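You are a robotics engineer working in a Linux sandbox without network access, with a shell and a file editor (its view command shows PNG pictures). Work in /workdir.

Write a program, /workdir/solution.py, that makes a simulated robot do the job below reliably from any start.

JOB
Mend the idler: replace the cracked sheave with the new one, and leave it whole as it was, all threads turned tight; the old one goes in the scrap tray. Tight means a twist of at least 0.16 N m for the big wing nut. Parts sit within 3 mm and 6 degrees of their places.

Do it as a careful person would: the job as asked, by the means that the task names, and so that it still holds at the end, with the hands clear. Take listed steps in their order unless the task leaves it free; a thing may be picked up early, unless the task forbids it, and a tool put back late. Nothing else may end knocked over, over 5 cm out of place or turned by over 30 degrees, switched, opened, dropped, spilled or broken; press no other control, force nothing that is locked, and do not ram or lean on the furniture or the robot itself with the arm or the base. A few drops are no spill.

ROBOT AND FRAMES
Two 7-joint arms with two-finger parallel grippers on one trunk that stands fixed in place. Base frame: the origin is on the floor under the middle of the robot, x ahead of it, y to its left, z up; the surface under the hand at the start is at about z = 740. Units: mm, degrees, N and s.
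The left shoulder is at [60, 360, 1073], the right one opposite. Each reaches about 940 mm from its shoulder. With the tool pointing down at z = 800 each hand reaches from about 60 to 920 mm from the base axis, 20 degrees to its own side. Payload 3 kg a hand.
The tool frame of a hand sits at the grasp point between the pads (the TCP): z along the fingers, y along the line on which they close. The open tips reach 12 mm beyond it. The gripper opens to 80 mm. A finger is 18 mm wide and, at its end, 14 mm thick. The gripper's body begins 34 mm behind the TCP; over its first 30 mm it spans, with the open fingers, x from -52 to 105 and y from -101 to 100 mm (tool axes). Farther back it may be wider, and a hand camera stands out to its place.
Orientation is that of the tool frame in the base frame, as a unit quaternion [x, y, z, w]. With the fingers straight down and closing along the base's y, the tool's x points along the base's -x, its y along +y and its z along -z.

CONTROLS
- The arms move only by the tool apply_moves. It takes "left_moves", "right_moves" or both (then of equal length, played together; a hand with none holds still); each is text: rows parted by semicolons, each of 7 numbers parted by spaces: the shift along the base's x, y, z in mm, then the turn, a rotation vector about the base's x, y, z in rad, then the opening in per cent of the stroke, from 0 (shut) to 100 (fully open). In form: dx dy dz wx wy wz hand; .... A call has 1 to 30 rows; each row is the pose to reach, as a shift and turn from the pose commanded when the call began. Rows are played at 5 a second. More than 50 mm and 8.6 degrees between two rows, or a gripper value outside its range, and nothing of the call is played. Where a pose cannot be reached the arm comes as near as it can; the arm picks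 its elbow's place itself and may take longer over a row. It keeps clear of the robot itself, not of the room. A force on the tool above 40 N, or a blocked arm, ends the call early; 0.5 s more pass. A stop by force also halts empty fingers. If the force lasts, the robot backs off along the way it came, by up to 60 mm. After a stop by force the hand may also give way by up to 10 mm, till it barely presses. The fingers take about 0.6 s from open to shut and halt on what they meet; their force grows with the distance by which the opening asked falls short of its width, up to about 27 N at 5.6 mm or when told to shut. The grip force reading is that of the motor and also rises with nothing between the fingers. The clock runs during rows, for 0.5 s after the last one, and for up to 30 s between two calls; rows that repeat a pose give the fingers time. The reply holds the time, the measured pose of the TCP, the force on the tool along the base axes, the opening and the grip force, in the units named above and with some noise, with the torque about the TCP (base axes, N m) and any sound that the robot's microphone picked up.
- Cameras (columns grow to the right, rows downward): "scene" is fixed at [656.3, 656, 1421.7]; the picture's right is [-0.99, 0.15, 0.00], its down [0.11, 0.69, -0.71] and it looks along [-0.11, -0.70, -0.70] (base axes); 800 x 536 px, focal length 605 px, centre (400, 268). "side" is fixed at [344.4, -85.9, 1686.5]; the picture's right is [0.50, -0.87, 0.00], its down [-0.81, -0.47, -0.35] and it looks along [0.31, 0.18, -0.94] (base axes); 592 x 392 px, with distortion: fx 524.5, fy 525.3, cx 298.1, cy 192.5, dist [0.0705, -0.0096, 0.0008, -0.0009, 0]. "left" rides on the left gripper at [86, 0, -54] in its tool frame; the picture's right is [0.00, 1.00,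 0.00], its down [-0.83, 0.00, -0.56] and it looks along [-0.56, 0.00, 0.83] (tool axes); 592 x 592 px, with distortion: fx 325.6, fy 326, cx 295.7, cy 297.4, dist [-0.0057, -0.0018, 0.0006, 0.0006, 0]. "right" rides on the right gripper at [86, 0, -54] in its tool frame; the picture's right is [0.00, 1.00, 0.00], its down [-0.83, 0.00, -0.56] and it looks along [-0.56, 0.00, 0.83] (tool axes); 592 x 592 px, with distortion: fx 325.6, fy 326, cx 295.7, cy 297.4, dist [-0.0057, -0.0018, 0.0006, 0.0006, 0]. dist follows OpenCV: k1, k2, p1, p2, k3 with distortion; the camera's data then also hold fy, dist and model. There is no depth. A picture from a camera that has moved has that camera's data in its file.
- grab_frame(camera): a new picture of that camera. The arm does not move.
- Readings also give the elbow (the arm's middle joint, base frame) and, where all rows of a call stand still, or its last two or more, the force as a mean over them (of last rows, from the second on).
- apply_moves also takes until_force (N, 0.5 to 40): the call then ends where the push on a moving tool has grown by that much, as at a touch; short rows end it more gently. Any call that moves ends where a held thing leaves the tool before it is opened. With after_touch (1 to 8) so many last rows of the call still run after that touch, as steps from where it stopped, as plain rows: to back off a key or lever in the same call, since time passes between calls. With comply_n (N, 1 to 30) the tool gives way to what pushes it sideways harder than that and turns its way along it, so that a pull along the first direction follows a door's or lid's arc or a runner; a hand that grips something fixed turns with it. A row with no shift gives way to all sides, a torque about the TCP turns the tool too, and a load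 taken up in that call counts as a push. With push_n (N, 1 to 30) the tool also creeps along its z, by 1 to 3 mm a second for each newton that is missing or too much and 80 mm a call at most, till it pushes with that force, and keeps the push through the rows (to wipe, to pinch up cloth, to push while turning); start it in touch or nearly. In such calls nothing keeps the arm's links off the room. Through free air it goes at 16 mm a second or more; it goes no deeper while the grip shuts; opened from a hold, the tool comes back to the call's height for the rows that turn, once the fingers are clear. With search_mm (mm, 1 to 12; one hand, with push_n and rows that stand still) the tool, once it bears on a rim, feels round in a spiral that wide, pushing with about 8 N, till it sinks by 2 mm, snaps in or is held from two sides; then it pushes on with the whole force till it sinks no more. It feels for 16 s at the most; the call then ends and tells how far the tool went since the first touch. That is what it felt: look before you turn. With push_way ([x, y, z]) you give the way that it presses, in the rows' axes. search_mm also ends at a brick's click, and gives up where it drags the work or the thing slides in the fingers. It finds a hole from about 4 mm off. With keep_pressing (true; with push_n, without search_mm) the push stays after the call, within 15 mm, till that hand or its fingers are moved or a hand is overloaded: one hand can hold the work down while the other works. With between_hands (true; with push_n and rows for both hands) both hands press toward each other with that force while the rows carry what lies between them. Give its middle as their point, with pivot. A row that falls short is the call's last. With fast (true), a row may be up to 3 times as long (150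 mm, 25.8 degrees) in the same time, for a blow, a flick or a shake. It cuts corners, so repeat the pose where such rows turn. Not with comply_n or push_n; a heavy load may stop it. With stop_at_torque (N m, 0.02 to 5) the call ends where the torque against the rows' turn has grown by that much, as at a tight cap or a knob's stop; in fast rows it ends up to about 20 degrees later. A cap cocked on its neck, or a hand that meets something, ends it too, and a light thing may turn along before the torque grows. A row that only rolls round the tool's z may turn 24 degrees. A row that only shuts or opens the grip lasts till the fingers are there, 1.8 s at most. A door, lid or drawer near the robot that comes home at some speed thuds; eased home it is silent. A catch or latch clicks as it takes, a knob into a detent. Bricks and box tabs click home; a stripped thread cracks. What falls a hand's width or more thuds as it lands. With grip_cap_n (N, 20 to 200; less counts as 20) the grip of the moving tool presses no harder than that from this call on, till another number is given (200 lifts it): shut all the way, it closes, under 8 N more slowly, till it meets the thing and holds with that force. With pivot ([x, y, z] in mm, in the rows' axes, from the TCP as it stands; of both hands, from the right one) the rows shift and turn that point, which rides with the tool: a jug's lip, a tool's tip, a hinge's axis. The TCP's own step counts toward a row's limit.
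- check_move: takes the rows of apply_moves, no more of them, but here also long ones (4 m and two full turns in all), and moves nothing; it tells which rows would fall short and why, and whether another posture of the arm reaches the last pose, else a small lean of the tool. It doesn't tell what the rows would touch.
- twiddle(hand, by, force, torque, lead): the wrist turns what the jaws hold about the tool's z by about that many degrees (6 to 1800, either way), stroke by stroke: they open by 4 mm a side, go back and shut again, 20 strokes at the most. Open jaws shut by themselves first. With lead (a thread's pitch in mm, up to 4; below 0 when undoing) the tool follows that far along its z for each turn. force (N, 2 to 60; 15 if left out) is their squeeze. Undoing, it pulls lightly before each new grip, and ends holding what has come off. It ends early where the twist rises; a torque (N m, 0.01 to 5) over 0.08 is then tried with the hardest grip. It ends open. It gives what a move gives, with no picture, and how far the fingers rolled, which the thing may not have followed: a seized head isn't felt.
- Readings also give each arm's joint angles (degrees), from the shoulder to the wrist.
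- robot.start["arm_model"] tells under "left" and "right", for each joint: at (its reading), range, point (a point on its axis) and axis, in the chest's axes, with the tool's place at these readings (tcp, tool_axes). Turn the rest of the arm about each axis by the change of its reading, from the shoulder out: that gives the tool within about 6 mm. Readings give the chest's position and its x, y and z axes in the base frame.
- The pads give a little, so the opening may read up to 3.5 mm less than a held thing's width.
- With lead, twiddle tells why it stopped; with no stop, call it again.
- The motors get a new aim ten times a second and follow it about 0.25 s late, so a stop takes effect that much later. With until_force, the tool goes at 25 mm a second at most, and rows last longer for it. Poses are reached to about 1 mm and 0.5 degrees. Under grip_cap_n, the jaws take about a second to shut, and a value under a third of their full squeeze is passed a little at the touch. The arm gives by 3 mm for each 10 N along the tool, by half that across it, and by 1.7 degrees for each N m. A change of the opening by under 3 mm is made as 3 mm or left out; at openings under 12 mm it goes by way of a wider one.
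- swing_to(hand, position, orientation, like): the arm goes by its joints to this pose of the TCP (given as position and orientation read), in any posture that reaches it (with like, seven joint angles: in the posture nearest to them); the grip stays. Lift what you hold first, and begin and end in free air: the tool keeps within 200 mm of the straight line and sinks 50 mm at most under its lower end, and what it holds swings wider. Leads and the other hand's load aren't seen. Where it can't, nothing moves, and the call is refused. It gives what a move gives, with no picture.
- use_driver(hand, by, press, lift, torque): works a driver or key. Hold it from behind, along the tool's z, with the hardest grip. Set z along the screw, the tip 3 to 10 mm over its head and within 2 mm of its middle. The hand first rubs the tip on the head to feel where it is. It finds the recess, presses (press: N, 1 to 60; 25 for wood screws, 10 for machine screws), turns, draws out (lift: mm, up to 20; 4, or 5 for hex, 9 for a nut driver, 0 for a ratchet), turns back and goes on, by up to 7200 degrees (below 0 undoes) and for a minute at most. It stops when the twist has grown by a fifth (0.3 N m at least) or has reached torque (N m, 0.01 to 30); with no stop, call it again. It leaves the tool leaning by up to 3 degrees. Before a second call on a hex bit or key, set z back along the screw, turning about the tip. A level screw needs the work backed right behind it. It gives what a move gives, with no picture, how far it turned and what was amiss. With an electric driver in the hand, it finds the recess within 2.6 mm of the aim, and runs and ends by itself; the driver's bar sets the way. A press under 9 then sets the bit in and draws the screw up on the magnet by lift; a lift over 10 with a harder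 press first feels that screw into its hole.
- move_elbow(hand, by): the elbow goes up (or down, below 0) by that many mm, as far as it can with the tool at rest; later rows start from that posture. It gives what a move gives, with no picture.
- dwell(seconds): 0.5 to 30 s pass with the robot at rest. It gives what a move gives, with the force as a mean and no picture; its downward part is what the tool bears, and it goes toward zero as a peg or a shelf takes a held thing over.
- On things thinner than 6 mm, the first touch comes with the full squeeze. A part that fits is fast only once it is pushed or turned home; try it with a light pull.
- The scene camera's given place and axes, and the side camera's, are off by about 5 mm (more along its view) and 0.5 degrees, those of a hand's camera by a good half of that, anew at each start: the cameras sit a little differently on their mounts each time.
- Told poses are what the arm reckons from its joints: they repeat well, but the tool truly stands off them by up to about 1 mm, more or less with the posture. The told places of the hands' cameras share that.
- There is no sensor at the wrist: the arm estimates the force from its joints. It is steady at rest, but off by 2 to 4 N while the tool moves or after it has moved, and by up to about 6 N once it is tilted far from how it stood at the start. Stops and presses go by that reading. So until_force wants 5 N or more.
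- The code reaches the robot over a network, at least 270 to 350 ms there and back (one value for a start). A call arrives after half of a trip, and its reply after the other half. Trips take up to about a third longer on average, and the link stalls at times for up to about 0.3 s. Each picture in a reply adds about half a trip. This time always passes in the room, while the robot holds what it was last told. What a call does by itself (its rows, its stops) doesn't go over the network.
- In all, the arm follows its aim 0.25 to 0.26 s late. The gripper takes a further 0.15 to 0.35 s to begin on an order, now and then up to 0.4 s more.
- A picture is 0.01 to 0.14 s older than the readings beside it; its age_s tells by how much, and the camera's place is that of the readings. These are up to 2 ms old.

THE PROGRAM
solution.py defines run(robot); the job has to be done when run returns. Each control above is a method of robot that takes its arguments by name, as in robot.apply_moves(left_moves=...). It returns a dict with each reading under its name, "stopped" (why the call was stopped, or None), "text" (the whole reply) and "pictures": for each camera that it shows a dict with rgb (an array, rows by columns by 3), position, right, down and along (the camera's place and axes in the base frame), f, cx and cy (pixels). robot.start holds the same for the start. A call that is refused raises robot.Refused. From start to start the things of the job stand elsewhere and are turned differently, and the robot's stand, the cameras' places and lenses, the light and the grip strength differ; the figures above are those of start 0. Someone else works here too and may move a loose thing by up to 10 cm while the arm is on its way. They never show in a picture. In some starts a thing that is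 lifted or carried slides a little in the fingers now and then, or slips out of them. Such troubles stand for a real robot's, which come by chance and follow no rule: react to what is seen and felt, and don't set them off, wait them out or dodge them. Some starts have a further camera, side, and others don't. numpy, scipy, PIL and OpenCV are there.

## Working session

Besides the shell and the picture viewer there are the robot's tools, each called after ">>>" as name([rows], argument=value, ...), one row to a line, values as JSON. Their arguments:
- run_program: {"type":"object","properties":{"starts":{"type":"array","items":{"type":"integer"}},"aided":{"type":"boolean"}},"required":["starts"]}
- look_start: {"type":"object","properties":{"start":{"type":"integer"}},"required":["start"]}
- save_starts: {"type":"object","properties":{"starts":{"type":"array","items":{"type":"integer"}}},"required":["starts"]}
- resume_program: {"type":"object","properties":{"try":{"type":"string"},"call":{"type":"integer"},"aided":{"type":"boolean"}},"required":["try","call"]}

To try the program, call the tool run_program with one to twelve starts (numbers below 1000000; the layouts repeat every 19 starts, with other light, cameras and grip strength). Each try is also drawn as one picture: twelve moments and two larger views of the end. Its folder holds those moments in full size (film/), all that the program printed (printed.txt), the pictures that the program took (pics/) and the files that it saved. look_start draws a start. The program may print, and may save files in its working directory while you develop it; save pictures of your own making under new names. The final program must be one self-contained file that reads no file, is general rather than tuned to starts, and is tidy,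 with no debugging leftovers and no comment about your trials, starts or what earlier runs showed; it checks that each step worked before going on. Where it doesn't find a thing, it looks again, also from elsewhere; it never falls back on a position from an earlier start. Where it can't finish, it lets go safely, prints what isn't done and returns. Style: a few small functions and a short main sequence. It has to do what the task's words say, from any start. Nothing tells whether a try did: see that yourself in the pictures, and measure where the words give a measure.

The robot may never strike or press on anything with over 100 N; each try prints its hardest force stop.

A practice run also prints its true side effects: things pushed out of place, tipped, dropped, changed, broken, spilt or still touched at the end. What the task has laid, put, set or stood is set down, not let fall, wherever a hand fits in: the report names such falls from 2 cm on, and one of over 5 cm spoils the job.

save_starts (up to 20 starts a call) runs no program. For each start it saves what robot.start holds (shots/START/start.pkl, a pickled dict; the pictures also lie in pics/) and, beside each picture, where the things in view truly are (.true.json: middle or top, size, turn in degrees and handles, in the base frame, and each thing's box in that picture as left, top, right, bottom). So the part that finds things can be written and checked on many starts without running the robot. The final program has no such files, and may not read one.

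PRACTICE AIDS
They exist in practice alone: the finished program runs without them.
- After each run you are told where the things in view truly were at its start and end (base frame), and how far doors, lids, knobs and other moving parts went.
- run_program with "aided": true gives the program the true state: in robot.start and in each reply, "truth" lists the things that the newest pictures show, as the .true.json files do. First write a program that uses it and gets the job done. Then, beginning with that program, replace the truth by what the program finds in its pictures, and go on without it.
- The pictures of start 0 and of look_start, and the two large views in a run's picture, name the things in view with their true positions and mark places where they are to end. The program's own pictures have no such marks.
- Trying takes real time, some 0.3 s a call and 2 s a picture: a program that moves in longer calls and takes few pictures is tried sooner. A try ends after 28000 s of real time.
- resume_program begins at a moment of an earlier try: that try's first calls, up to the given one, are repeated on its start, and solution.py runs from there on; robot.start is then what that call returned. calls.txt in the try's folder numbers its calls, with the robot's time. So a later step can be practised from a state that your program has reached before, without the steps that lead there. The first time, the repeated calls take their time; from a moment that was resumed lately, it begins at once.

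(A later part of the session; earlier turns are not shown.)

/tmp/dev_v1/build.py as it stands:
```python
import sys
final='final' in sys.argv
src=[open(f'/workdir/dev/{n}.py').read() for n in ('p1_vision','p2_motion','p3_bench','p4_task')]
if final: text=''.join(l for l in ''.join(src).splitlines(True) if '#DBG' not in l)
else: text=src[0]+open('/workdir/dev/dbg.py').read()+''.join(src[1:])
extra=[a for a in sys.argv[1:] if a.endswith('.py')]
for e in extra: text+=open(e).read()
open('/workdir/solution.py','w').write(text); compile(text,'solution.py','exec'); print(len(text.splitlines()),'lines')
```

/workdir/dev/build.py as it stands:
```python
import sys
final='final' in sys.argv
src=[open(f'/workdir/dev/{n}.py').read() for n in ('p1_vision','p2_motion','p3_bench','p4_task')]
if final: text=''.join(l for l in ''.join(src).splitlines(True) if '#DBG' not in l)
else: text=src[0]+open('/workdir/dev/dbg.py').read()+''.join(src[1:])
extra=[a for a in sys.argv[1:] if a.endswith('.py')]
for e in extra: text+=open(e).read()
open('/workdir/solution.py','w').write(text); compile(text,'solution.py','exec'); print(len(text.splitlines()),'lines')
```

```bash
cd /workdir; cat dev/p4_task.py
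```

```text
# ---------------------------------------------------------------- handling

def upright(pose):
    return tilt_of(pose) < 45


def heading(vector):
    return np.degrees(np.arctan2(vector[1], vector[0]))


def easiest(bench, arm, part, hands, opening, liked=0):
    """Of these hand poses, the one that best misses other things, near the yaw that is liked; and its intrusion."""
    points = bench.obstacles(part)
    points = points[norm(points - hands[0][:3, 3], axis=1) < 220]
    depths = [(hand, intrusion(hand, opening, points)) for hand in hands if arm.can_turn_to(yaw_of(hand))]
    return min(depths, key=lambda pair: max(pair[1], -4) + abs(wrap(yaw_of(pair[0]) - liked)) / 50)


def grips(part, pose):
    """The hand poses that can hold a part: along its bore, or across it if it lies on its side."""
    if upright(pose):
        spins = {GUARD: (0, 180), NUT: (0, 25, -25, 180, 155, -155)}.get(part, np.arange(0, 360, 10) - yaw_of(pose))
        return [pose @ frame((part.middle[0], 0, part.grip), spin) for spin in spins]
    centre = apply(pose, (0, 0, 15) if part is NUT else part.middle)
    lean = -20 if tilt_of(pose) < 100 else 0
    return [frame(centre, heading(pose[:, 2]) + spin, lean) @ frame((-3, 0, 8)) for spin in (0, 180)]


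def close_on(arm, grip, width):
    """Come down to a grip from just above it and shut the jaws; whether they found this width."""
    arm.go(grip @ up(24))
    gap = arm.lower(grip, 8)
    arm.go(0)
    return gap < 4 and abs(arm.width - width) < 3


def drag_clear(bench, arm, part):
    """Slide a hemmed-in part into the open under the shut fingertips; one on its edge topples on the way."""
    pose, middle, room = bench.poses[part], bench.middle(part), bench.room(part)

    def worth(way):
        cells = np.int32((middle[:2] + np.outer(range(10, 101, 10), way[:2]) - GRID[0, 0]) / CELL)
        return room[tuple(np.clip(cells, 0, np.array(room.shape) - 1).T)].mean() + 20 * abs(way @ pose[:3, 2])

    way = max((frame(yaw=yaw)[:3, 0] for yaw in range(0, 360, 10)), key=worth)
    spins = [spin for spin in range(0, 360, 10) if part is not NUT or abs(wrap(spin, 180)) > 45]
    top = part.points(pose)[:, 2].max()
    hands = [frame((*middle[:2], top + 12), yaw_of(pose) + spin) for spin in spins]
    hand, depth = easiest(bench, arm, part, hands, 0)
    log('drag', part.name, show(hand), 'intrusion %.1f' % depth, 'way', way)  #DBG
    arm.travel(up(15) @ hand, 0)
    arm.lower(at_height(hand, middle[2] + 10), 5)
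    arm.go(frame(60 * way) @ arm.pose, pace=5, push_n=5)
    arm.go(at_height(arm.pose, CLEAR))
    bench.poses[part] = frame(60 * way) @ pose


def pick(bench, arm, part, liked=0):
    """Grip a located part and lift it clear."""
    pose, fitted = bench.poses[part], part in bench.stack
    width = 44 if part is NUT and not upright(pose) else part.width
    if not upright(pose):
        liked = heading(-pose[:, 2])
    grip, depth = easiest(bench, arm, part, grips(part, pose), width + 18, liked)
    log('grip', part.name, show(grip), 'intrusion %.1f' % depth)  #DBG
    if not fitted and (depth > 1 or bench.missed is part or part is GUARD and not upright(pose)):
        bench.missed = None
        drag_clear(bench, arm, part)
        raise Setback('the %s had to be drawn clear first' % part.name)
    held = inv(grip) @ pose
    arm.travel(grip @ up(45), width + 18)
    score, pose = fit([bench.look(arm)], part.edges, pose, (2, 2, 0, 0, 0, 3) if upright(pose) else (1,) * 6)
    log('pick', part.name, '%.2f' % score, show(pose), truth_of(part, pose))  #DBG
    if score < AS_EXPECTED:
        raise Setback('the %s is not where it was' % part.name)
    if not part.period:
        pose = frame(apply(pose, part.middle) - bench.middle(part)) @ bench.poses[part]
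    if not close_on(arm, pose @ inv(held), width):
        bench.missed = part
        raise Setback('the jaws missed the %s' % part.name)
    lift(bench, arm, part, held)


def lift(bench, arm, part, held):
    arm.load, arm.held = part, held
    arm.go(at_height(arm.pose, CLEAR), pace=12 if part in bench.stack else 20)
    bench.stack = [other for other in bench.stack if other is not part]


def set_down(bench, arm, place, yaws):
    """Stand the carried part on a place, as nearly upright as the hand can lean, and let go."""
    part, opening = arm.load, arm.width + 18
    lean = wrap(np.degrees(np.arctan2(arm.held[0, 2], arm.held[2, 2])), 360 if part is NUT else 180)
    if part is NUT and not -75 < lean < 50:
        lean -= np.sign(lean) * 88
    pitch = np.clip(-lean, -20, 45)
    hands = [part.lying(place, frame(yaw=yaw, pitch=pitch) @ frame(-arm.held[:3, 3]) @ arm.held) @ inv(arm.held)
             for yaw in (yaws if tilt_of(arm.held) < 30 else arm.sweep)]
    goal, depth = easiest(bench, arm, part, hands, opening, yaws[0])
    log('set down', part.name, show(goal), 'intrusion %.1f' % depth)  #DBG
    arm.travel(up(25) @ goal)
    if arm.lower(up(-3) @ goal) > 17:
        raise Setback('something lies where the %s was to go' % part.name)
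    bench.poses[part] = goal @ arm.held
    arm.release(opening)


def park(bench, arm, yaws=(0, 40, -40), arms=()):
    set_down(bench, arm, bench.free_spot(arm.load, arms or [arm]), yaws)


def insert(bench, arm):
    """Bring the carried part down the stud and let go."""
    part, foot = arm.load, bench.poses[FOOT]
    yaw = arm.sweep[1] if part is NUT else wrap(yaw_of(foot) - yaw_of(arm.held)) if part is GUARD else 0
    if not arm.can_turn_to(yaw):
        return park(bench, arm, [np.clip(yaw, *arm.yaws)])
    view = bench.look_at(arm, bench.stud, yaw)
    place_idler(bench, [view])
    for again in (False, True):
        check_load(arm, arm.look() if again else view)
        spin = yaw_of(bench.poses[FOOT]) if part is GUARD else yaw + yaw_of(arm.held)
        axis = frame(bench.stud, spin) @ inv(arm.held)
        arm.go(up(82) @ axis)
    feel_home(arm, axis[2, 3] + (68 if part is NUT else part.seat))
    arm.load, bench.poses[part] = None, arm.pose @ arm.held
    if part is NUT:
        start_thread(arm)
    arm.release(part.width + 18)


def feel_home(arm, home):
    """Lower a part over the stud till the hand is at this height; where it catches, feel round for the way."""
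    for _ in range(4):
        if arm.lower(at_height(arm.pose, home - 2)) < 5:
            return
        arm.go(arm.pose, arm.pose, push_n=8, search_mm=2.5)
    raise Setback('the %s does not go on to the stud' % arm.load.name)


# ---------------------------------------------------------------- the wing nut

PITCH = 1.25
NUT_OPENING = 54
TWIST = 0.35  # N m; well over the 0.16 that counts as tight, to allow for the reading's noise


def screwed(pose, yaw):
    """The hand pose that follows the thread to another yaw."""
    return frame(pose[:3, 3] + [0, 0, PITCH * (yaw - yaw_of(pose)) / 360], yaw)


def regrip(arm, yaw):
    """Let go of the nut, swing to a yaw and grip it again."""
    back = frame(arm.pose[:3, 3], yaw)
    arm.go(NUT_OPENING, back, back, 0, twist=22.5)
    if abs(arm.width - NUT.width) > 3:
        raise Setback('the jaws missed the wing nut')


def thread_holds(arm):
    """Try the gripped nut with a light pull."""
    start, level = arm.pose, arm.measured[2, 3]
    arm.go(up(3.5) @ start, 0, pace=2)
    rise = arm.measured[2, 3] - level
    arm.go(start)
    return rise < 1.8


def grip_nut(bench):
    """Grip the nut where it sits on the stud; returns the arm."""
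    arm, pose = bench.busy, bench.poses[NUT]
    grip = frame((*bench.stud[:2], pose[2, 3] + NUT.grip), arm.swept(yaw_of(pose)))
    arm.travel(grip @ up(40), NUT_OPENING)
    place_idler(bench, [bench.look(arm)])
    if not close_on(arm, frame((*bench.stud[:2], grip[2, 3]), yaw_of(grip)), NUT.width):
        raise Setback('the jaws missed the wing nut')
    return arm


def unscrew(bench):
    locate(bench, NUT)
    if NUT not in bench.stack:
        return True
    arm = grip_nut(bench)
    top = TABLE + 68.5 + NUT.grip
    for _ in range(22):
        goal = screwed(arm.pose, arm.sweep[1])
        arm.go(at_height(goal, min(goal[2, 3], top)), twist=22.5)
        if arm.pose[2, 3] > top - 2.2 and not thread_holds(arm):
            lift(bench, arm, NUT, up(-NUT.grip))
            park(bench, arm)
            return True
        regrip(arm, arm.sweep[0])
    raise Setback('the wing nut does not come off')


def start_thread(arm):
    """Turn the nut, pressing lightly, until the thread has caught it."""
    for _ in range(4):
        arm.go(up(-0.9) @ screwed(arm.pose, arm.sweep[0]), twist=22.5)
        arm.go(up(0.9) @ arm.pose)
        if thread_holds(arm):
            return
        regrip(arm, arm.sweep[1])


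def twist_home(arm, lowest):
    """Turn the gripped nut slowly until it resists, then by small steps until it bears the twist."""
    end, idle, steps = arm.sweep[0], 0.0, 0
    while arm.pose[2, 3] > lowest:
        yaw = yaw_of(arm.pose)
        if yaw < end + 1:
            regrip(arm, yaw + 180)
            steps = 0
        elif steps:
            arm.go(screwed(arm.pose, yaw - 1), 0, 0)
            if arm.torque - idle > TWIST:
                return
            steps = 8 if arm.torque - idle > 0.12 else steps - 1
        elif not arm.go(screwed(arm.pose, end), twist=3, stop_at_torque=0.3):
            idle, steps = arm.torque, 8
    raise Setback('the wing nut does not tighten')


def tighten(bench):
    """Run the nut down by quick strokes, twist it home and see that it is seated."""
    if not put_on(bench, NUT):
        return False
    arm = grip_nut(bench)
    home = TABLE + NUT.seat + NUT.grip
    while arm.pose[2, 3] > home + 2 and arm.go(screwed(arm.pose, arm.sweep[0]), twist=22.5, stop_at_torque=0.45):
        regrip(arm, arm.sweep[1])
    twist_home(arm, home - 2.5)
    arm.release(NUT_OPENING)
    locate(bench, NUT)
    return seated(bench, NUT)


# ---------------------------------------------------------------- the steps

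def seated(bench, part):
    pose = inv(bench.poses[FOOT]) @ bench.poses[part]
    return part in bench.stack and abs(pose[2, 3] - part.seat) < 2.5 and (part is not GUARD or abs(yaw_of(pose)) < 4)


def get_bearings(bench):
    find(bench, FOOT)
    return True


def take_off(bench, part):
    """Get a part off the idler and on to the table."""
    if part not in bench.stack and norm((bench.middle(part) - bench.middle(FOOT))[:2]) > 150:
        return True
    locate(bench, part)
    arm = bench.busy
    yaw = arm.swept(yaw_of(bench.poses[FOOT])) if part is GUARD else 0
    pick(bench, arm, part, yaw)
    park(bench, arm, [yaw])
    return True


def scrap(bench):
    """Put the cracked sheave in the tray, by way of the table if no arm reaches both."""
    find(bench, TRAY)
    tray = bench.poses[TRAY]
    locate(bench, OLD, tray[:3, 3])
    if (abs(apply(inv(tray), bench.middle(OLD))) < (45, 35, 20)).all():
        return True
    arm = bench.busy
    pick(bench, arm, OLD)
    if arm.distance(tray[:3, 3]) > REACH + 20 or not upright(arm.held):
        park(bench, arm, arms=bench.arms)
        return False
    yaw = wrap(yaw_of(tray) + 90, 180)
    score, tray = fit([bench.look_at(arm, tray[:3, 3], yaw)], TRAY.edges, tray, (3, 3, 0, 0, 0, 3))
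    log('tray', '%.2f' % score)  #DBG
    if score < SURE[TRAY]:
        raise Setback('the scrap tray is not where it was')
    set_down(bench, arm, arm.within_reach(tray @ up(4))[:3, 3], [yaw])
    return False


def put_on(bench, part):
    """Fit a part, by way of the table if it has to be stood up or no arm reaches both it and the stud."""
    locate(bench, part, bench.stud)
    if seated(bench, part) or part is NUT and part in bench.stack:
        return True
    arm, foot_yaw = bench.busy, yaw_of(bench.poses[FOOT])
    pick(bench, arm, part, arm.swept(foot_yaw) - foot_yaw + yaw_of(bench.poses[part]) if part is GUARD else 0)
    if arm.distance(bench.stud) > REACH:
        park(bench, arm, arms=bench.arms)
    elif not upright(arm.held):
        park(bench, arm)
    else:
        insert(bench, arm)
    return False


def let_go(bench):
    """Free the working hand: set down what it carries, or note where that fell."""
    arm = bench.busy
    for _ in range(3):
        if arm.load and arm.width > 3:
            try:
                arm.go(at_height(arm.pose, CLEAR), pace=12)
                bench.stack = [other for other in bench.stack if other is not arm.load]
                bench.look(arm)
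                park(bench, arm)
            except Setback as setback:
                print(setback)
    if arm.load:
        bench.poses[arm.load] = arm.load.lying((*arm.pose[:2, 3], TABLE), frame())
    arm.release(max(arm.width + 18, arm.opening, 40))


def achieve(bench, what, step, *arguments):
    """Repeat a step until it finds its goal reached."""
    for _ in range(14):
        log('==', what)  #DBG
        try:
            if step(bench, *arguments):
                return
        except Setback as setback:
            print('%s: %s; trying again' % (what, setback))
            log('SETBACK', setback)  #DBG
            let_go(bench)
    raise Stuck('too many attempts')


def run(robot):
    bench = Bench(robot)
    steps = [('find the idler', get_bearings)]
    steps += [('set up the %s camera' % arm.side, calibrate, arm) for arm in bench.arms]
    steps += [('unscrew the wing nut', unscrew)]
    steps += [('take off the ' + part.name, take_off, part) for part in (NUT, GUARD, SPACER)]
    steps += [('scrap the cracked sheave', scrap)]
    steps += [('fit the ' + part.name, put_on, part) for part in (NEW, SPACER, GUARD, NUT)]
    steps += [('tighten the wing nut', tighten), ('check the scrap tray', scrap)]
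    try:
        while steps:
            achieve(bench, *steps[0])
            steps.pop(0)
        print('The idler is mended.')
    except (Stuck, Setback, robot.Refused) as trouble:
        print('Stopped, as %s. Not done: %s.' % (trouble, ', '.join(step[0] for step in steps)))
        let_go(bench)
    bench.busy.withdraw()
```

```bash
cd /workdir; python3 dev/build.py; ls runs | tail -5; cat dev/x1.py; cat dev/rv.py
```

```text
1070 lines
013_start4
013_start5
013_start6
014_start4
015_start4

def T(arm, part):
    arm.look(); t=_truth[_names.get(part.name, part.name)]; return np.array(t['centre'],float), t['yaw'], t['tilt']
def run(robot):
    bench=Bench(robot); bench.arms[0].withdraw(); arm=bench.arms[1]
    arm.travel(frame((620,-100,1040))); arm.look()
    for part,top,push in ((GUARD,8,6),(GUARD,8,12),(SPACER,10,6),(SPACER,10,12),(NUT,14,6)):
        c,y,t=T(arm,part)
        arm.travel(frame((*c[:2],740+top+12+15),wrap(y,180)),0)
        arm.lower(at_height(arm.pose,740+top+12-4),5)
        d=np.array([0,25,0])*(1 if push==6 else -1)
        arm.go(frame(d)@arm.pose,pace=5,push_n=push)
        arm.go(at_height(arm.pose,862))
        c2,y2,t2=T(arm,part); log('DRAG',part.name,push,c,y,t,'->',c2,y2,t2)
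        arm.travel(frame((620,-100,1040)))
import sys,glob,pickle,json,cv2,numpy as np
sys.path.insert(0,'/workdir/dev')
from load import pic
from draw import draw
exec(open('/workdir/dev/p1_vision.py').read()+open('/workdir/dev/p2_motion.py').read())
np.set_printoptions(precision=2, suppress=True, linewidth=250)
def show(p):
    if p is None: return 'None'
    return '[%.2f %.2f %.2f y%.1f t%.1f,%.1f]' % (*p[:3, 3], yaw_of(p), *np.degrees(np.arcsin(np.clip(p[:2, 2], -1, 1)))) + ('DOWN' if p[2, 2] < 0 else '')
_c={}
def run(name):
    if name not in _c:
        d='/workdir/runs/'+name
        files=sorted((f for f in glob.glob(d+'/pics/*.png') if not f.split('/')[-1].startswith('000')),key=lambda f:int(f.split('/')[-1].split('_')[0]))
        _c[name]=files,pickle.load(open(d+'/shots.pkl','rb'))
    return _c[name]
def rv(name,k):
    files,shots=run(name); s=shots[k]; p=pic(files[k])
    for i,key in enumerate(('right','down','along','position')): p[key]=s['told'][:3,i]
    v=View(p,s['correction'],s['width']); v.truth=s['truth']; v.hand=v.told@inv(CAMERA_IN_HAND); v.file=files[k]
    return v
def tile(ims,cols,name='/workdir/v/a.png'):
    H=max(i.shape[0] for i in ims);W=max(i.shape[1] for i in ims)
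    ims=[np.pad(i,((0,H-i.shape[0]),(0,W-i.shape[1]),(0,0))) for i in ims]
    while len(ims)%cols: ims.append(np.zeros_like(ims[0]))
    cv2.imwrite(name,np.vstack([np.hstack(ims[i:i+cols]) for i in range(0,len(ims),cols)]))
def crop(v,point,half=50,sc=4,edges=None,pose=None):
    u=v.pixels(apply(inv(v.pose),point)); x0,y0=np.clip(np.int32(u)-half,0,592-2*half)
    im=cv2.resize(v.rgb[y0:y0+2*half,x0:x0+2*half,::-1],None,fx=sc,fy=sc,interpolation=cv2.INTER_CUBIC)
    if edges is not None:
        _,uv,_=v.outline(moved(edges,inv(v.pose)@pose))
        for p in uv: cv2.circle(im,tuple((((p-[x0,y0]+.5)*sc-.5)*16).astype(int)),14,(0,0,255),-1,cv2.LINE_AA,4)
    return im
```

>>> run_program(starts=[7,8,9,10], aided=true)

```text
start 7: the program ran to its end; ended at 721 s after 311 calls; force stops 0; side effects: none; picture: runs/016_start7/film.png
truly, at the start (base frame, mm): idler foot middle [582.0, -34.0, 778.0], turned -102.0 degrees; sheave middle [670.0, -166.0, 759.0], turned 23.0 degrees; idler spacer middle [586.0, -13.0, 787.0], turned -102.0 degrees; yellow cable guard middle [581.0, -37.0, 796.0], turned -102.0 degrees; big wing nut middle [586.0, -13.0, 811.0], turned -102.0 degrees; cracked sheave middle [586.0, -13.0, 773.0], turned -102.0 degrees; scrap tray top [598.0, 231.0, 744.0], turned -92.0 degrees; scrap tray middle [598.0, 231.0, 755.0], turned -92.0 degrees; sheave board middle [702.0, -190.0, 748.0], turned -80.0 degrees; duster middle [724.0, 579.0, 760.0], its own corners [[654.0, 493.0, 741.0], [752.0, 536.0, 741.0], [819.0, 698.0, 758.0], [701.0, 512.0, 798.0]], 27% lying open; idler leaflet middle [871.0, 14.0, 885.0], turned -90.0 degrees
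truly, at the end (base frame, mm): idler foot middle [578.0, -40.0, 778.0], turned -101.0 degrees; sheave middle [583.0, -19.0, 773.0], turned 27.0 degrees; yellow cable guard middle [578.0, -43.0, 796.0], turned -101.0 degrees; big wing nut middle [583.0, -19.0, 811.0], turned 107.0 degrees; cracked sheave middle [598.0, 233.0, 753.0], turned -123.0 degrees; scrap tray top [598.0, 231.0, 744.0], turned -92.0 degrees; scrap tray middle [598.0, 231.0, 755.0], turned -92.0 degrees; duster middle [724.0, 579.0, 760.0], its own corners [[654.0, 493.0, 741.0], [752.0, 536.0, 741.0], [819.0, 698.0, 758.0], [701.0, 512.0, 798.0]], 27% lying open; sheave board middle [702.0, -190.0, 748.0], turned -80.0 degrees
unscrew the wing nut: the wing nut slipped out; trying again
fit the wing nut: the wing nut slipped out; trying again
The idler is mended.

start 8: the program ran to its end; ended at 663 s after 295 calls; force stops 0; side effects: none; picture: runs/016_start8/film.png
truly, at the start (base frame, mm): idler foot middle [666.0, 36.0, 778.0], turned -102.0 degrees; sheave middle [713.0, -141.0, 759.0], turned -16.0 degrees; idler spacer middle [670.0, 57.0, 787.0], turned -102.0 degrees; yellow cable guard middle [665.0, 33.0, 796.0], turned -102.0 degrees; big wing nut middle [670.0, 57.0, 811.0], turned -102.0 degrees; cracked sheave middle [670.0, 57.0, 773.0], turned -102.0 degrees; scrap tray top [700.0, 305.0, 744.0], turned -90.0 degrees; scrap tray middle [700.0, 305.0, 755.0], turned -90.0 degrees; sheave board middle [669.0, -127.0, 748.0], turned -79.0 degrees
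truly, at the end (base frame, mm): idler foot middle [663.0, 29.0, 778.0], turned -101.0 degrees; sheave middle [667.0, 50.0, 773.0], turned -21.0 degrees; yellow cable guard middle [662.0, 25.0, 796.0], turned -102.0 degrees; big wing nut middle [667.0, 50.0, 811.0], turned 47.0 degrees; cracked sheave middle [700.0, 305.0, 753.0], turned -122.0 degrees; scrap tray top [700.0, 305.0, 744.0], turned -90.0 degrees; scrap tray middle [700.0, 305.0, 755.0], turned -90.0 degrees
The idler is mended.

start 9: the program ran to its end; ended at 685 s after 313 calls; force stops 0; side effects: none; picture: runs/016_start9/film.png
truly, at the start (base frame, mm): idler foot middle [638.0, 85.0, 778.0], turned -50.0 degrees; sheave middle [713.0, -101.0, 757.0], turned 64.0 degrees; idler spacer middle [624.0, 102.0, 787.0], turned -50.0 degrees; yellow cable guard middle [640.0, 83.0, 796.0], turned -50.0 degrees; big wing nut middle [624.0, 102.0, 811.0], turned -50.0 degrees; cracked sheave middle [624.0, 102.0, 773.0], turned -50.0 degrees; scrap tray top [700.0, 355.0, 744.0], turned -90.0 degrees; sheave board middle [769.0, -113.0, 748.0], turned -92.0 degrees; scrap tray middle [700.0, 355.0, 755.0], turned -90.0 degrees
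truly, at the end (base frame, mm): idler foot middle [638.0, 86.0, 778.0], turned -50.0 degrees; sheave middle [624.0, 103.0, 773.0], turned 63.0 degrees; idler spacer middle [624.0, 103.0, 787.0], turned -48.0 degrees; yellow cable guard middle [640.0, 84.0, 796.0], turned -50.0 degrees; big wing nut middle [624.0, 102.0, 811.0], turned 44.0 degrees; cracked sheave middle [699.0, 355.0, 753.0], turned -50.0 degrees; scrap tray top [700.0, 355.0, 744.0], turned -90.0 degrees; scrap tray middle [700.0, 355.0, 755.0], turned -90.0 degrees
The idler is mended.

start 10: the program ran to its end; ended at 681 s after 325 calls; force stops 0; side effects: none; picture: runs/016_start10/film.png
truly, at the start (base frame, mm): idler foot middle [749.0, 75.0, 778.0], turned -127.0 degrees; sheave middle [691.0, -136.0, 759.0], turned -124.0 degrees; idler spacer middle [762.0, 93.0, 787.0], turned -127.0 degrees; yellow cable guard middle [747.0, 73.0, 796.0], turned -127.0 degrees; big wing nut middle [762.0, 93.0, 811.0], turned -127.0 degrees; cracked sheave middle [762.0, 93.0, 773.0], turned -127.0 degrees; scrap tray top [700.0, 305.0, 744.0], turned -90.0 degrees; sheave board middle [680.0, -178.0, 748.0], turned -53.0 degrees; scrap tray middle [700.0, 305.0, 755.0], turned -90.0 degrees; idler leaflet middle [916.0, 71.0, 885.0], turned -89.0 degrees
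truly, at the end (base frame, mm): idler foot middle [749.0, 75.0, 778.0], turned -126.0 degrees; sheave middle [761.0, 93.0, 773.0], turned -124.0 degrees; yellow cable guard middle [748.0, 73.0, 796.0], turned -126.0 degrees; big wing nut middle [762.0, 93.0, 811.0], turned 44.0 degrees; cracked sheave middle [698.0, 305.0, 753.0], turned -126.0 degrees; scrap tray top [700.0, 305.0, 744.0], turned -90.0 degrees; scrap tray middle [700.0, 305.0, 755.0], turned -90.0 degrees; sheave board middle [680.0, -178.0, 748.0], turned -53.0 degrees
The idler is mended.
```

```bash
cd /workdir; ls runs | tail -5; grep -v '^  go\|^  pic' runs/016_start7/log.txt | cut -c1-200
```

```text
015_start4
016_start10
016_start7
016_start8
016_start9
== find the idler
  hint idler 0.35 [581.7 -0.4 740.0 y-95.0 t0.0,0.0]
find idler 0.60 [586.2 -15.1 736.0 y-101.6 t0.0,0.0] err [-0.25 -2.62 -4.03] tyaw -102.0 ttilt 0 
== set up the left camera
calibrate left 0.59 [585.8 -12.5 737.7 y-101.5 t0.0,0.0]
idler 0.59 [585.2 -12.9 740.0 y-101.4 t0.0,0.0] err [-1.14 -0.47  0.  ] tyaw -102.0 ttilt 0
idler 0.58 [585.9 -13.2 740.0 y-101.5 t0.0,0.0] err [-0.43 -0.73  0.  ] tyaw -102.0 ttilt 0
idler 0.57 [585.8 -12.9 740.0 y-101.4 t0.0,0.0] err [-0.55 -0.49  0.  ] tyaw -102.0 ttilt 0
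idler 0.57 [585.8 -13.0 740.0 y-101.3 t0.0,0.0] err [-0.53 -0.57  0.  ] tyaw -102.0 ttilt 0
correction left [ 0.72  2.24 -1.97] [ 0.26 -0.3  -0.35]
== set up the right camera
calibrate right 0.58 [585.7 -15.2 736.3 y-101.5 t0.0,0.0]
idler 0.58 [584.7 -14.8 740.0 y-101.5 t0.0,0.0] err [-1.7  -2.38  0.  ] tyaw -102.0 ttilt 0
idler 0.60 [585.9 -14.1 740.0 y-101.7 t0.0,0.0] err [-0.62 -1.65  0.  ] tyaw -102.0 ttilt 0
idler 0.59 [586.0 -14.0 740.0 y-101.7 t0.0,0.0] err [-0.48 -1.55  0.  ] tyaw -102.0 ttilt 0
idler 0.60 [585.9 -14.0 740.0 y-101.7 t0.0,0.0] err [-0.54 -1.55  0.  ] tyaw -102.0 ttilt 0
correction right [ 0.5   1.85 -2.81] [-0.04  0.16  0.06]
== unscrew the wing nut
find idler 0.60 [586.2 -14.2 739.2 y-101.5 t0.0,0.0] err [-0.2  -1.78 -0.79] tyaw -102.0 ttilt 0 
idler 0.60 [586.0 -14.2 740.0 y-101.6 t0.0,0.0] err [-0.45 -1.79  0.  ] tyaw -102.0 ttilt 0
on stud wing nut 0.54 [-0.1 0.1 59.9 y-0.0 t0.2,0.0]
idler 0.53 [585.8 -14.3 740.0 y-101.6 t0.0,0.0] err [-0.62 -1.89  0.  ] tyaw -102.0 ttilt 0
set down wing nut [564.0 -190.0 754.5 y-0.0 t0.0,0.0] intrusion -6.5
SETBACK the wing nut slipped out
== unscrew the wing nut
find idler 0.56 [585.7 -14.1 739.6 y-101.4 t0.0,0.0] err [-0.58 -1.67 -0.45] tyaw -101.0 ttilt 0 
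idler 0.55 [585.6 -14.1 740.0 y-101.4 t0.0,0.0] err [-0.72 -1.67  0.  ] tyaw -101.0 ttilt 0
on stud wing nut 0.56 [0.0 0.1 67.1 y176.2 t-0.5,-0.0]
idler 0.55 [585.5 -14.3 740.0 y-101.5 t0.0,0.0] err [-0.87 -1.84  0.  ] tyaw -101.0 ttilt 0
set down wing nut [524.0 -180.0 754.5 y-0.0 t0.0,0.0] intrusion -6.5
== take off the wing nut
== take off the cable guard
find idler 0.67 [585.4 -13.8 739.8 y-101.2 t0.0,0.0] err [ 0.12 -1.41 -0.23] tyaw -101.0 ttilt 0 
idler 0.67 [585.4 -13.9 740.0 y-101.3 t0.0,0.0] err [ 0.04 -1.44  0.  ] tyaw -101.0 ttilt 0
on stud cable guard 0.81 [-0.1 -0.0 52.0 y0.1 t0.1,-0.4]
grip cable guard [580.4 -38.3 804.9 y78.8 t-0.4,-0.0] intrusion -18.6
pick cable guard 0.71 [585.3 -14.0 792.0 y-101.4 t-0.4,-0.0] err [-0.65 -1.51 -0.09] tyaw -101.0 ttilt 1
set down cable guard [504.0 112.0 753.0 y78.7 t0.0,0.0] intrusion -5.0
== take off the spacer
find idler 0.71 [585.5 -14.0 739.5 y-101.0 t0.0,0.0] err [-0.69 -1.61 -0.48] tyaw -101.0 ttilt 0 
idler 0.71 [585.4 -14.1 740.0 y-101.1 t0.0,0.0] err [-0.86 -1.65  0.  ] tyaw -101.0 ttilt 0
on stud spacer 0.63 [-0.2 -0.2 42.1 y0.0 t-0.7,-1.2]
grip spacer [585.0 -13.6 796.1 y20.0 t-1.0,0.9] intrusion -9.7
pick spacer 0.58 [585.1 -14.1 782.1 y-101.1 t-1.0,0.9] err [-0.99 -1.99  0.06] tyaw -101.0 ttilt 0
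set down spacer [668.0 102.0 754.0 y0.0 t0.0,0.0] intrusion -6.0
== scrap the cracked sheave
  hint scrap tray 0.70 [593.3 230.6 740.0 y90.0 t0.0,0.0]
find scrap tray 0.84 [597.0 231.3 736.2 y87.8 t0.0,0.0] err [-0.99  0.28 -3.83] tyaw -92.0 ttilt 0 
find idler 0.69 [585.2 -13.1 740.1 y-100.9 t0.0,0.0] err [ 0.05 -0.73  0.06] tyaw -101.0 ttilt 0 
idler 0.69 [585.2 -13.1 740.0 y-100.9 t0.0,0.0] err [ 0.07 -0.72  0.  ] tyaw -101.0 ttilt 0
on stud cracked sheave 0.72 [-0.0 -0.1 24.2 y-0.0 t0.5,-0.2]
grip cracked sheave [585.0 -13.2 785.2 y20.0 t-0.3,-0.4] intrusion -3.0
pick cracked sheave 0.66 [585.3 -13.0 764.2 y-100.8 t-0.3,-0.4] err [-0.72 -0.04  0.22] tyaw -101.0 ttilt 0
tray 0.84
set down cracked sheave [597.0 232.0 761.2 y-2.2 t-0.0,-0.0] intrusion 0.8
== scrap the cracked sheave
find scrap tray 0.85 [597.1 230.8 735.8 y87.8 t0.0,0.0] err [-0.93 -0.24 -4.2 ] tyaw -92.0 ttilt 0 
find cracked sheave 0.87 [597.4 231.7 744.6 y0.0 t0.4,0.5] err [-0.5  -1.21  0.61] tyaw -123.0 ttilt 0 
== fit the new sheave
  hint new sheave 0.62 [674.9 -165.1 740.0 y-0.0 t0.0,0.0]
find new sheave 0.93 [670.0 -167.2 750.1 y-0.0 t-0.7,-0.4] err [-0.1  -1.29  0.1 ] tyaw 23.0 ttilt 0 
grip new sheave [669.8 -167.4 771.1 y-0.0 t-0.7,-0.4] intrusion -8.6
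pick new sheave 0.90 [670.1 -167.3 750.1 y0.1 t-0.7,-0.4] err [ 0.02 -1.38  0.1 ] tyaw 23.0 ttilt 0
idler 0.69 [585.6 -14.0 740.0 y-101.2 t0.0,0.0] err [-0.65 -1.57  0.  ] tyaw -101.0 ttilt 0
in hand new sheave 0.65 [0.3 -0.1 -21.0 y-0.0 t-0.2,0.1] | free 0.65 [0.7 -0.1 -21.2 y-0.0 t-0.5,0.2] | was [0.0 -0.0 -21.0 y-0.0 t-0.0,-0.0] err [-0.07 -1.3  -0.51] tyaw 23.0 ttilt 1
in hand new sheave 0.62 [0.4 -0.1 -21.0 y-0.0 t-0.2,0.1] | free 0.62 [0.5 -0.1 -21.1 y-0.0 t-0.3,0.1] | was [0.3 -0.1 -21.0 y-0.0 t-0.2,0.1] err [-0.05 -1.73 -0.1 ] tyaw 23.0 ttilt 1
== fit the new sheave
find idler 0.68 [583.2 -20.0 739.2 y-101.6 t0.0,0.0] err [-0.22 -1.54 -0.77] tyaw -102.0 ttilt 0 
idler 0.65 [583.0 -20.0 740.0 y-101.7 t0.0,0.0] err [-0.46 -1.54  0.  ] tyaw -102.0 ttilt 0
on stud new sheave 0.78 [-0.1 0.0 23.9 y-0.0 t0.4,-0.8]
== fit the spacer
find spacer 0.87 [668.4 100.4 740.1 y0.0 t0.1,-0.5] err [-0.64 -0.65  0.1 ] tyaw -121.0 ttilt 0 
grip spacer [668.4 100.4 754.0 y0.0 t0.0,0.0] intrusion -6.0
pick spacer 0.86 [669.1 100.6 740.0 y0.0 t0.0,0.0] err [ 0.08 -0.45  0.  ] tyaw -121.0 ttilt 0
idler 0.72 [582.7 -19.2 740.0 y-101.5 t0.0,0.0] err [-0.7  -0.72  0.  ] tyaw -102.0 ttilt 0
in hand spacer 0.60 [0.4 0.0 -14.0 y0.0 t-0.2,0.0] | free 0.62 [1.5 -0.0 -14.8 y0.0 t-1.3,0.3] | was [0.0 0.0 -14.0 y0.0 t0.0,0.0] err [ 0.17 -0.48  0.18] tyaw -121.0 ttilt 0
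in hand spacer 0.55 [0.4 0.0 -14.2 y0.0 t-0.3,0.0] | free 0.59 [2.1 -0.0 -15.3 y0.0 t-1.3,0.2] | was [0.4 0.0 -14.0 y0.0 t-0.2,0.0] err [ 0.39 -0.57 -0.05] tyaw -122.0 ttilt 0
== fit the spacer
find idler 0.71 [583.0 -20.0 739.9 y-101.6 t0.0,0.0] err [-0.41 -1.57 -0.15] tyaw -102.0 ttilt 0 
idler 0.71 [583.0 -20.0 740.0 y-101.6 t0.0,0.0] err [-0.47 -1.58  0.  ] tyaw -102.0 ttilt 0
on stud spacer 0.48 [0.1 -0.0 42.0 y0.0 t-0.4,-1.0]
== fit the cable guard
find cable guard 0.92 [509.0 137.0 740.6 y-100.5 t-0.3,-0.2] err [-0.54 -0.58  0.47] tyaw -101.0 ttilt 0 
grip cable guard [504.5 112.4 753.0 y-100.5 t0.0,0.0] intrusion -5.0
pick cable guard 0.92 [509.1 137.1 740.0 y-100.6 t0.0,0.0] err [-0.53 -0.43  0.  ] tyaw -101.0 ttilt 0
idler 0.65 [582.5 -19.1 740.0 y-101.4 t0.0,0.0] err [-0.89 -0.69  0.  ] tyaw -102.0 ttilt 0
in hand cable guard 0.83 [-25.8 -0.0 -13.3 y-0.1 t0.2,0.0] | free 0.84 [-25.1 -0.1 -14.1 y0.0 t-0.2,-0.0] | was [-25.0 0.0 -13.0 y0.0 t0.0,0.0] err [-0.63 -1.31  0.79] tyaw -102.0 ttilt 0
in hand cable guard 0.82 [-25.5 -0.0 -13.6 y-0.1 t0.2,0.1] | free 0.83 [-24.9 -0.1 -14.2 y0.1 t-0.2,0.4] | was [-25.8 -0.0 -13.3 y-0.1 t0.2,0.0] err [ 0.06 -1.33 -0.32] tyaw -102.0 ttilt 0
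== fit the cable guard
find idler 0.60 [582.9 -19.9 739.7 y-101.6 t0.0,0.0] err [-0.54 -1.49 -0.26] tyaw -102.0 ttilt 0 
idler 0.60 [582.8 -19.9 740.0 y-101.7 t0.0,0.0] err [-0.63 -1.48  0.  ] tyaw -102.0 ttilt 0
on stud cable guard 0.81 [-0.4 -0.4 51.7 y0.6 t-0.0,-0.5]
== fit the wing nut
find wing nut 0.57 [524.0 -180.4 740.1 y145.7 t0.7,0.2] err [-0.83 -1.33  0.12] tyaw -34.0 ttilt 0 
grip wing nut [524.0 -180.4 754.5 y-59.3 t0.0,0.0] intrusion -6.5
pick wing nut 0.47 [524.1 -180.3 740.0 y145.5 t0.0,0.0] err [-0.91 -1.27  0.  ] tyaw -34.0 ttilt 0
SETBACK the wing nut slipped out
== fit the wing nut
find wing nut 0.58 [526.5 -175.0 739.9 y126.8 t1.4,-0.6] err [-0.23 -1.14 -0.13] tyaw -53.0 ttilt 0 
grip wing nut [526.5 -175.0 754.5 y-53.2 t0.0,0.0] intrusion -6.5
pick wing nut 0.59 [526.9 -175.2 740.0 y126.6 t0.0,0.0] err [-0.1  -1.19  0.  ] tyaw -53.0 ttilt 0
idler 0.68 [582.8 -19.7 740.0 y-101.6 t0.0,0.0] err [-0.65 -1.28  0.  ] tyaw -102.0 ttilt 0
in hand wing nut 0.49 [0.2 -0.0 -14.5 y180.0 t-0.0,0.2] | free 0.53 [0.7 -0.0 -15.1 y-179.9 t0.7,0.3] | was [0.0 0.0 -14.5 y-180.0 t0.0,0.0] err [-0.1  -1.37 -0.12] tyaw 110.0 ttilt 0
in hand wing nut 0.46 [0.2 -0.1 -14.5 y-179.2 t-0.2,0.5] | free 0.50 [0.7 -0.3 -15.1 y-179.2 t0.5,1.2] | was [0.2 -0.0 -14.5 y180.0 t-0.0,0.2] err [ 0.02 -1.9  -0.56] tyaw 110.0 ttilt 0
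== fit the wing nut
find idler 0.55 [583.1 -19.8 739.4 y-101.5 t0.0,0.0] err [-0.29 -1.37 -0.62] tyaw -102.0 ttilt 0 
idler 0.54 [583.0 -19.9 740.0 y-101.7 t0.0,0.0] err [-0.47 -1.43  0.  ] tyaw -102.0 ttilt 0
on stud wing nut 0.59 [-0.1 0.0 66.4 y32.2 t0.5,0.8]
== tighten the wing nut
find idler 0.56 [583.0 -19.8 739.3 y-101.5 t0.0,0.0] err [-0.41 -1.33 -0.67] tyaw -102.0 ttilt 0 
idler 0.55 [582.9 -19.8 740.0 y-101.7 t0.0,0.0] err [-0.59 -1.38  0.  ] tyaw -102.0 ttilt 0
on stud wing nut 0.60 [-0.1 0.2 66.1 y32.5 t0.4,0.5]
idler 0.57 [582.9 -19.7 740.0 y-101.9 t0.0,0.0] err [-0.68 -1.18  0.  ] tyaw -102.0 ttilt 0
find idler 0.57 [582.5 -19.7 739.1 y-101.2 t0.0,0.0] err [ 0.27 -1.33 -0.93] tyaw -101.0 ttilt 0 
idler 0.57 [582.3 -19.8 740.0 y-101.3 t0.0,0.0] err [ 0.   -1.35  0.  ] tyaw -101.0 ttilt 0
on stud wing nut 0.57 [0.0 0.1 60.1 y28.8 t0.5,0.1]
== check the scrap tray
find scrap tray 0.85 [596.6 230.6 739.7 y87.8 t0.0,0.0] err [-1.37 -0.36 -0.28] tyaw -92.0 ttilt 0 
find cracked sheave 0.88 [598.0 231.5 743.9 y-0.0 t-0.5,1.0] err [-0.05 -1.33 -0.13] tyaw -123.0 ttilt 0 
```

View /workdir/runs/016_start7/film.png

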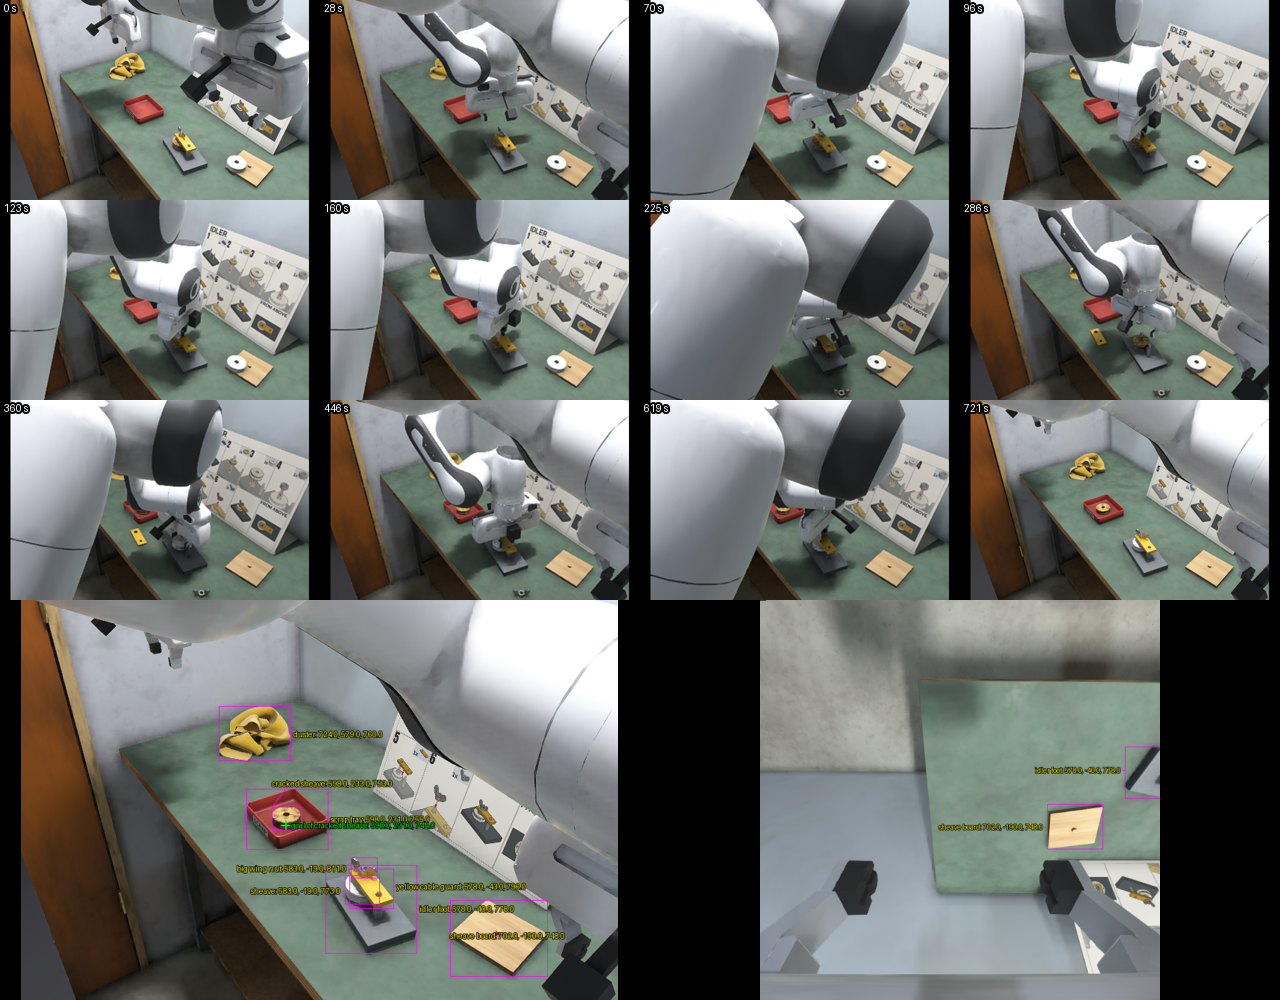

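```bash
cd /workdir; awk '/== fit the new sheave/{c++} c==1' runs/016_start7/log.txt | tail -12 | cut -c1-230; for k in 8 9 10; do echo; echo start $k; grep 'SETBACK\|^set down\|^grip\|^drag\|hint' runs/016_start$k/log.txt | cut -c1-150; done
```

```text
  go r t340 [610.2 -13.1 862.0 y-0.0 t0.0,0.0] -> [610.4 -12.9 861.5 y-0.3 t0.1,-0.1] w 52.3 F [-1.3, -0.6, -0.6] Mz -0.01  
  pic 41 r [609.6 -12.3 861.5 y-0.2 t0.1,-0.2]
idler 0.69 [585.6 -14.0 740.0 y-101.2 t0.0,0.0] err [-0.65 -1.57  0.  ] tyaw -101.0 ttilt 0
in hand new sheave 0.65 [0.3 -0.1 -21.0 y-0.0 t-0.2,0.1] | free 0.65 [0.7 -0.1 -21.2 y-0.0 t-0.5,0.2] | was [0.0 -0.0 -21.0 y-0.0 t-0.0,-0.0] err [-0.07 -1.3  -0.51] tyaw 23.0 ttilt 1
  go r t342 [585.3 -14.0 843.0 y-0.0 t0.2,-0.1] -> [586.0 -14.5 842.4 y-0.3 t0.2,-0.2] w 52.3 F [-1.8, 0.0, -0.4] Mz -0.13  
  pic 42 r [585.6 -14.7 842.9 y-0.2 t0.1,-0.2]
in hand new sheave 0.62 [0.4 -0.1 -21.0 y-0.0 t-0.2,0.1] | free 0.62 [0.5 -0.1 -21.1 y-0.0 t-0.3,0.1] | was [0.3 -0.1 -21.0 y-0.0 t-0.2,0.1] err [-0.05 -1.73 -0.1 ] tyaw 23.0 ttilt 1
  go r t343 [585.3 -14.0 843.0 y0.0 t0.2,-0.1] -> [585.8 -13.8 842.6 y0.2 t0.3,0.2] w 52.3 F [-2.1, 0.8, 0.1] Mz -0.1  
  go r t347 [585.3 -14.0 783.0 y0.0 t0.2,-0.1] -> [585.9 -13.3 789.5 y0.3 t0.5,0.5] w 52.3 F [-0.8, 0.9, 0.5] Mz 0.03 {'until_force': 6} stopped in row 15 (right hand): the force on the tool changed by as much as was asked; the co
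  go r t360 [585.9 -13.3 789.5 y0.3 t0.5,0.5] -> [585.6 -13.8 785.0 y2.0 t1.2,2.5] w 52.3 F [-1.7, -0.1, 0.8] Mz -0.01 {'push_n': 8, 'search_mm': 2.5} stopped in row 2 (right hand): it sank and bears again, or is held from two sid
  go r t361 [585.6 -13.8 783.0 y2.0 t1.2,2.5] -> [585.7 -13.9 785.0 y2.0 t1.2,2.5] w 52.3 F [-3.6, -1.2, 4.5] Mz 0.01 {'until_force': 6} 
  go r t363 [585.6 -13.8 862.0 y2.0 t1.2,2.5] -> [586.0 -14.3 861.8 y2.0 t1.2,2.5] w 71.2 F [-1.7, -0.3, -0.6] Mz -0.2  

start 8
  hint idler 0.48 [666.2 53.2 740.0 y-100.0 t0.0,0.0]
set down wing nut [568.0 156.0 754.5 y-0.0 t0.0,0.0] intrusion -6.5
grip cable guard [665.6 32.9 804.8 y-101.3 t-0.6,0.2] intrusion -18.4
set down cable guard [742.0 172.0 753.0 y-101.3 t0.0,0.0] intrusion -5.0
grip spacer [670.7 57.3 795.7 y20.0 t-0.0,-0.3] intrusion -10.8
set down spacer [546.0 -64.0 754.0 y0.0 t0.0,0.0] intrusion -6.0
  hint scrap tray 0.80 [697.4 303.4 740.0 y90.0 t0.0,0.0]
grip cracked sheave [670.4 57.0 785.0 y20.0 t-0.3,-0.2] intrusion -2.7
set down cracked sheave [699.6 304.9 765.0 y-0.0 t0.0,-0.0] intrusion -3.0
  hint new sheave 0.66 [718.1 -140.0 740.0 y-0.0 t0.0,0.0]
grip new sheave [712.5 -142.9 771.4 y-0.0 t-0.4,-0.4] intrusion -9.6
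grip spacer [545.6 -63.9 754.0 y-0.0 t0.0,0.0] intrusion -6.0
grip cable guard [742.9 171.8 753.0 y-101.0 t0.0,0.0] intrusion -5.0
grip wing nut [567.9 156.1 754.5 y-8.8 t0.0,0.0] intrusion -6.5

start 9
  hint idler 0.50 [620.1 102.6 740.0 y-50.0 t0.0,0.0]
set down wing nut [720.0 216.0 754.5 y-0.0 t0.0,0.0] intrusion -6.5
grip cable guard [639.2 82.4 805.0 y-50.4 t-1.3,-0.5] intrusion -18.4
set down cable guard [594.0 -64.0 753.0 y-50.3 t-0.0,-0.0] intrusion -5.0
grip spacer [623.6 101.6 795.5 y0.0 t-0.4,-0.9] intrusion -13.2
set down spacer [558.0 218.0 754.0 y-0.0 t-0.0,0.0] intrusion -6.0
  hint scrap tray 0.80 [697.4 353.4 740.0 y90.0 t0.0,0.0]
grip cracked sheave [623.4 101.9 784.9 y-0.0 t-0.9,0.1] intrusion -2.6
set down cracked sheave [698.0 354.7 765.0 y0.0 t0.0,0.0] intrusion -3.0
  hint new sheave 0.67 [707.5 -98.1 767.0 y26.6 t20.0,-70.0]
grip new sheave [710.0 -99.5 768.7 y-0.0 t-18.6,-0.3] intrusion -8.7
grip spacer [558.3 218.5 754.0 y-0.0 t0.0,0.0] intrusion -6.0
grip cable guard [595.3 -62.1 753.0 y-50.1 t0.0,0.0] intrusion -5.0
grip wing nut [720.5 216.2 754.5 y-9.2 t0.0,0.0] intrusion -6.5

start 10
  hint idler 0.38 [765.2 92.9 740.0 y-125.0 t0.0,0.0]
set down wing nut [600.0 118.0 754.5 y-0.0 t0.0,0.0] intrusion -6.5
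grip cable guard [747.6 72.0 804.9 y53.6 t-0.3,0.6] intrusion -18.6
set down cable guard [640.0 -36.0 753.0 y53.9 t0.0,0.0] intrusion -5.0
grip spacer [762.6 92.0 795.6 y0.0 t-0.2,-0.3] intrusion -13.4
set down spacer [578.0 36.0 754.0 y-0.0 t0.0,0.0] intrusion -6.0
  hint scrap tray 0.80 [697.4 303.4 740.0 y90.0 t0.0,0.0]
grip cracked sheave [762.1 92.1 785.4 y0.0 t-0.2,-0.2] intrusion -3.2
set down cracked sheave [698.3 304.6 765.0 y0.2 t-0.0,-0.0] intrusion -3.0
  hint new sheave 0.59 [697.7 -134.3 740.0 y-0.0 t0.0,0.0]
grip new sheave [690.1 -135.9 771.6 y-0.0 t-1.0,-0.3] intrusion -9.0
set down new sheave [580.0 200.0 761.0 y0.0 t0.0,0.0] intrusion -13.0
grip new sheave [581.8 200.0 761.0 y0.0 t0.0,0.0] intrusion -13.0
grip spacer [577.8 34.8 754.0 y-0.0 t0.0,0.0] intrusion -6.0
grip cable guard [641.2 -36.0 753.0 y53.8 t0.0,0.0] intrusion -5.0
grip wing nut [600.5 118.3 754.5 y-8.6 t0.0,0.0] intrusion -6.5
```

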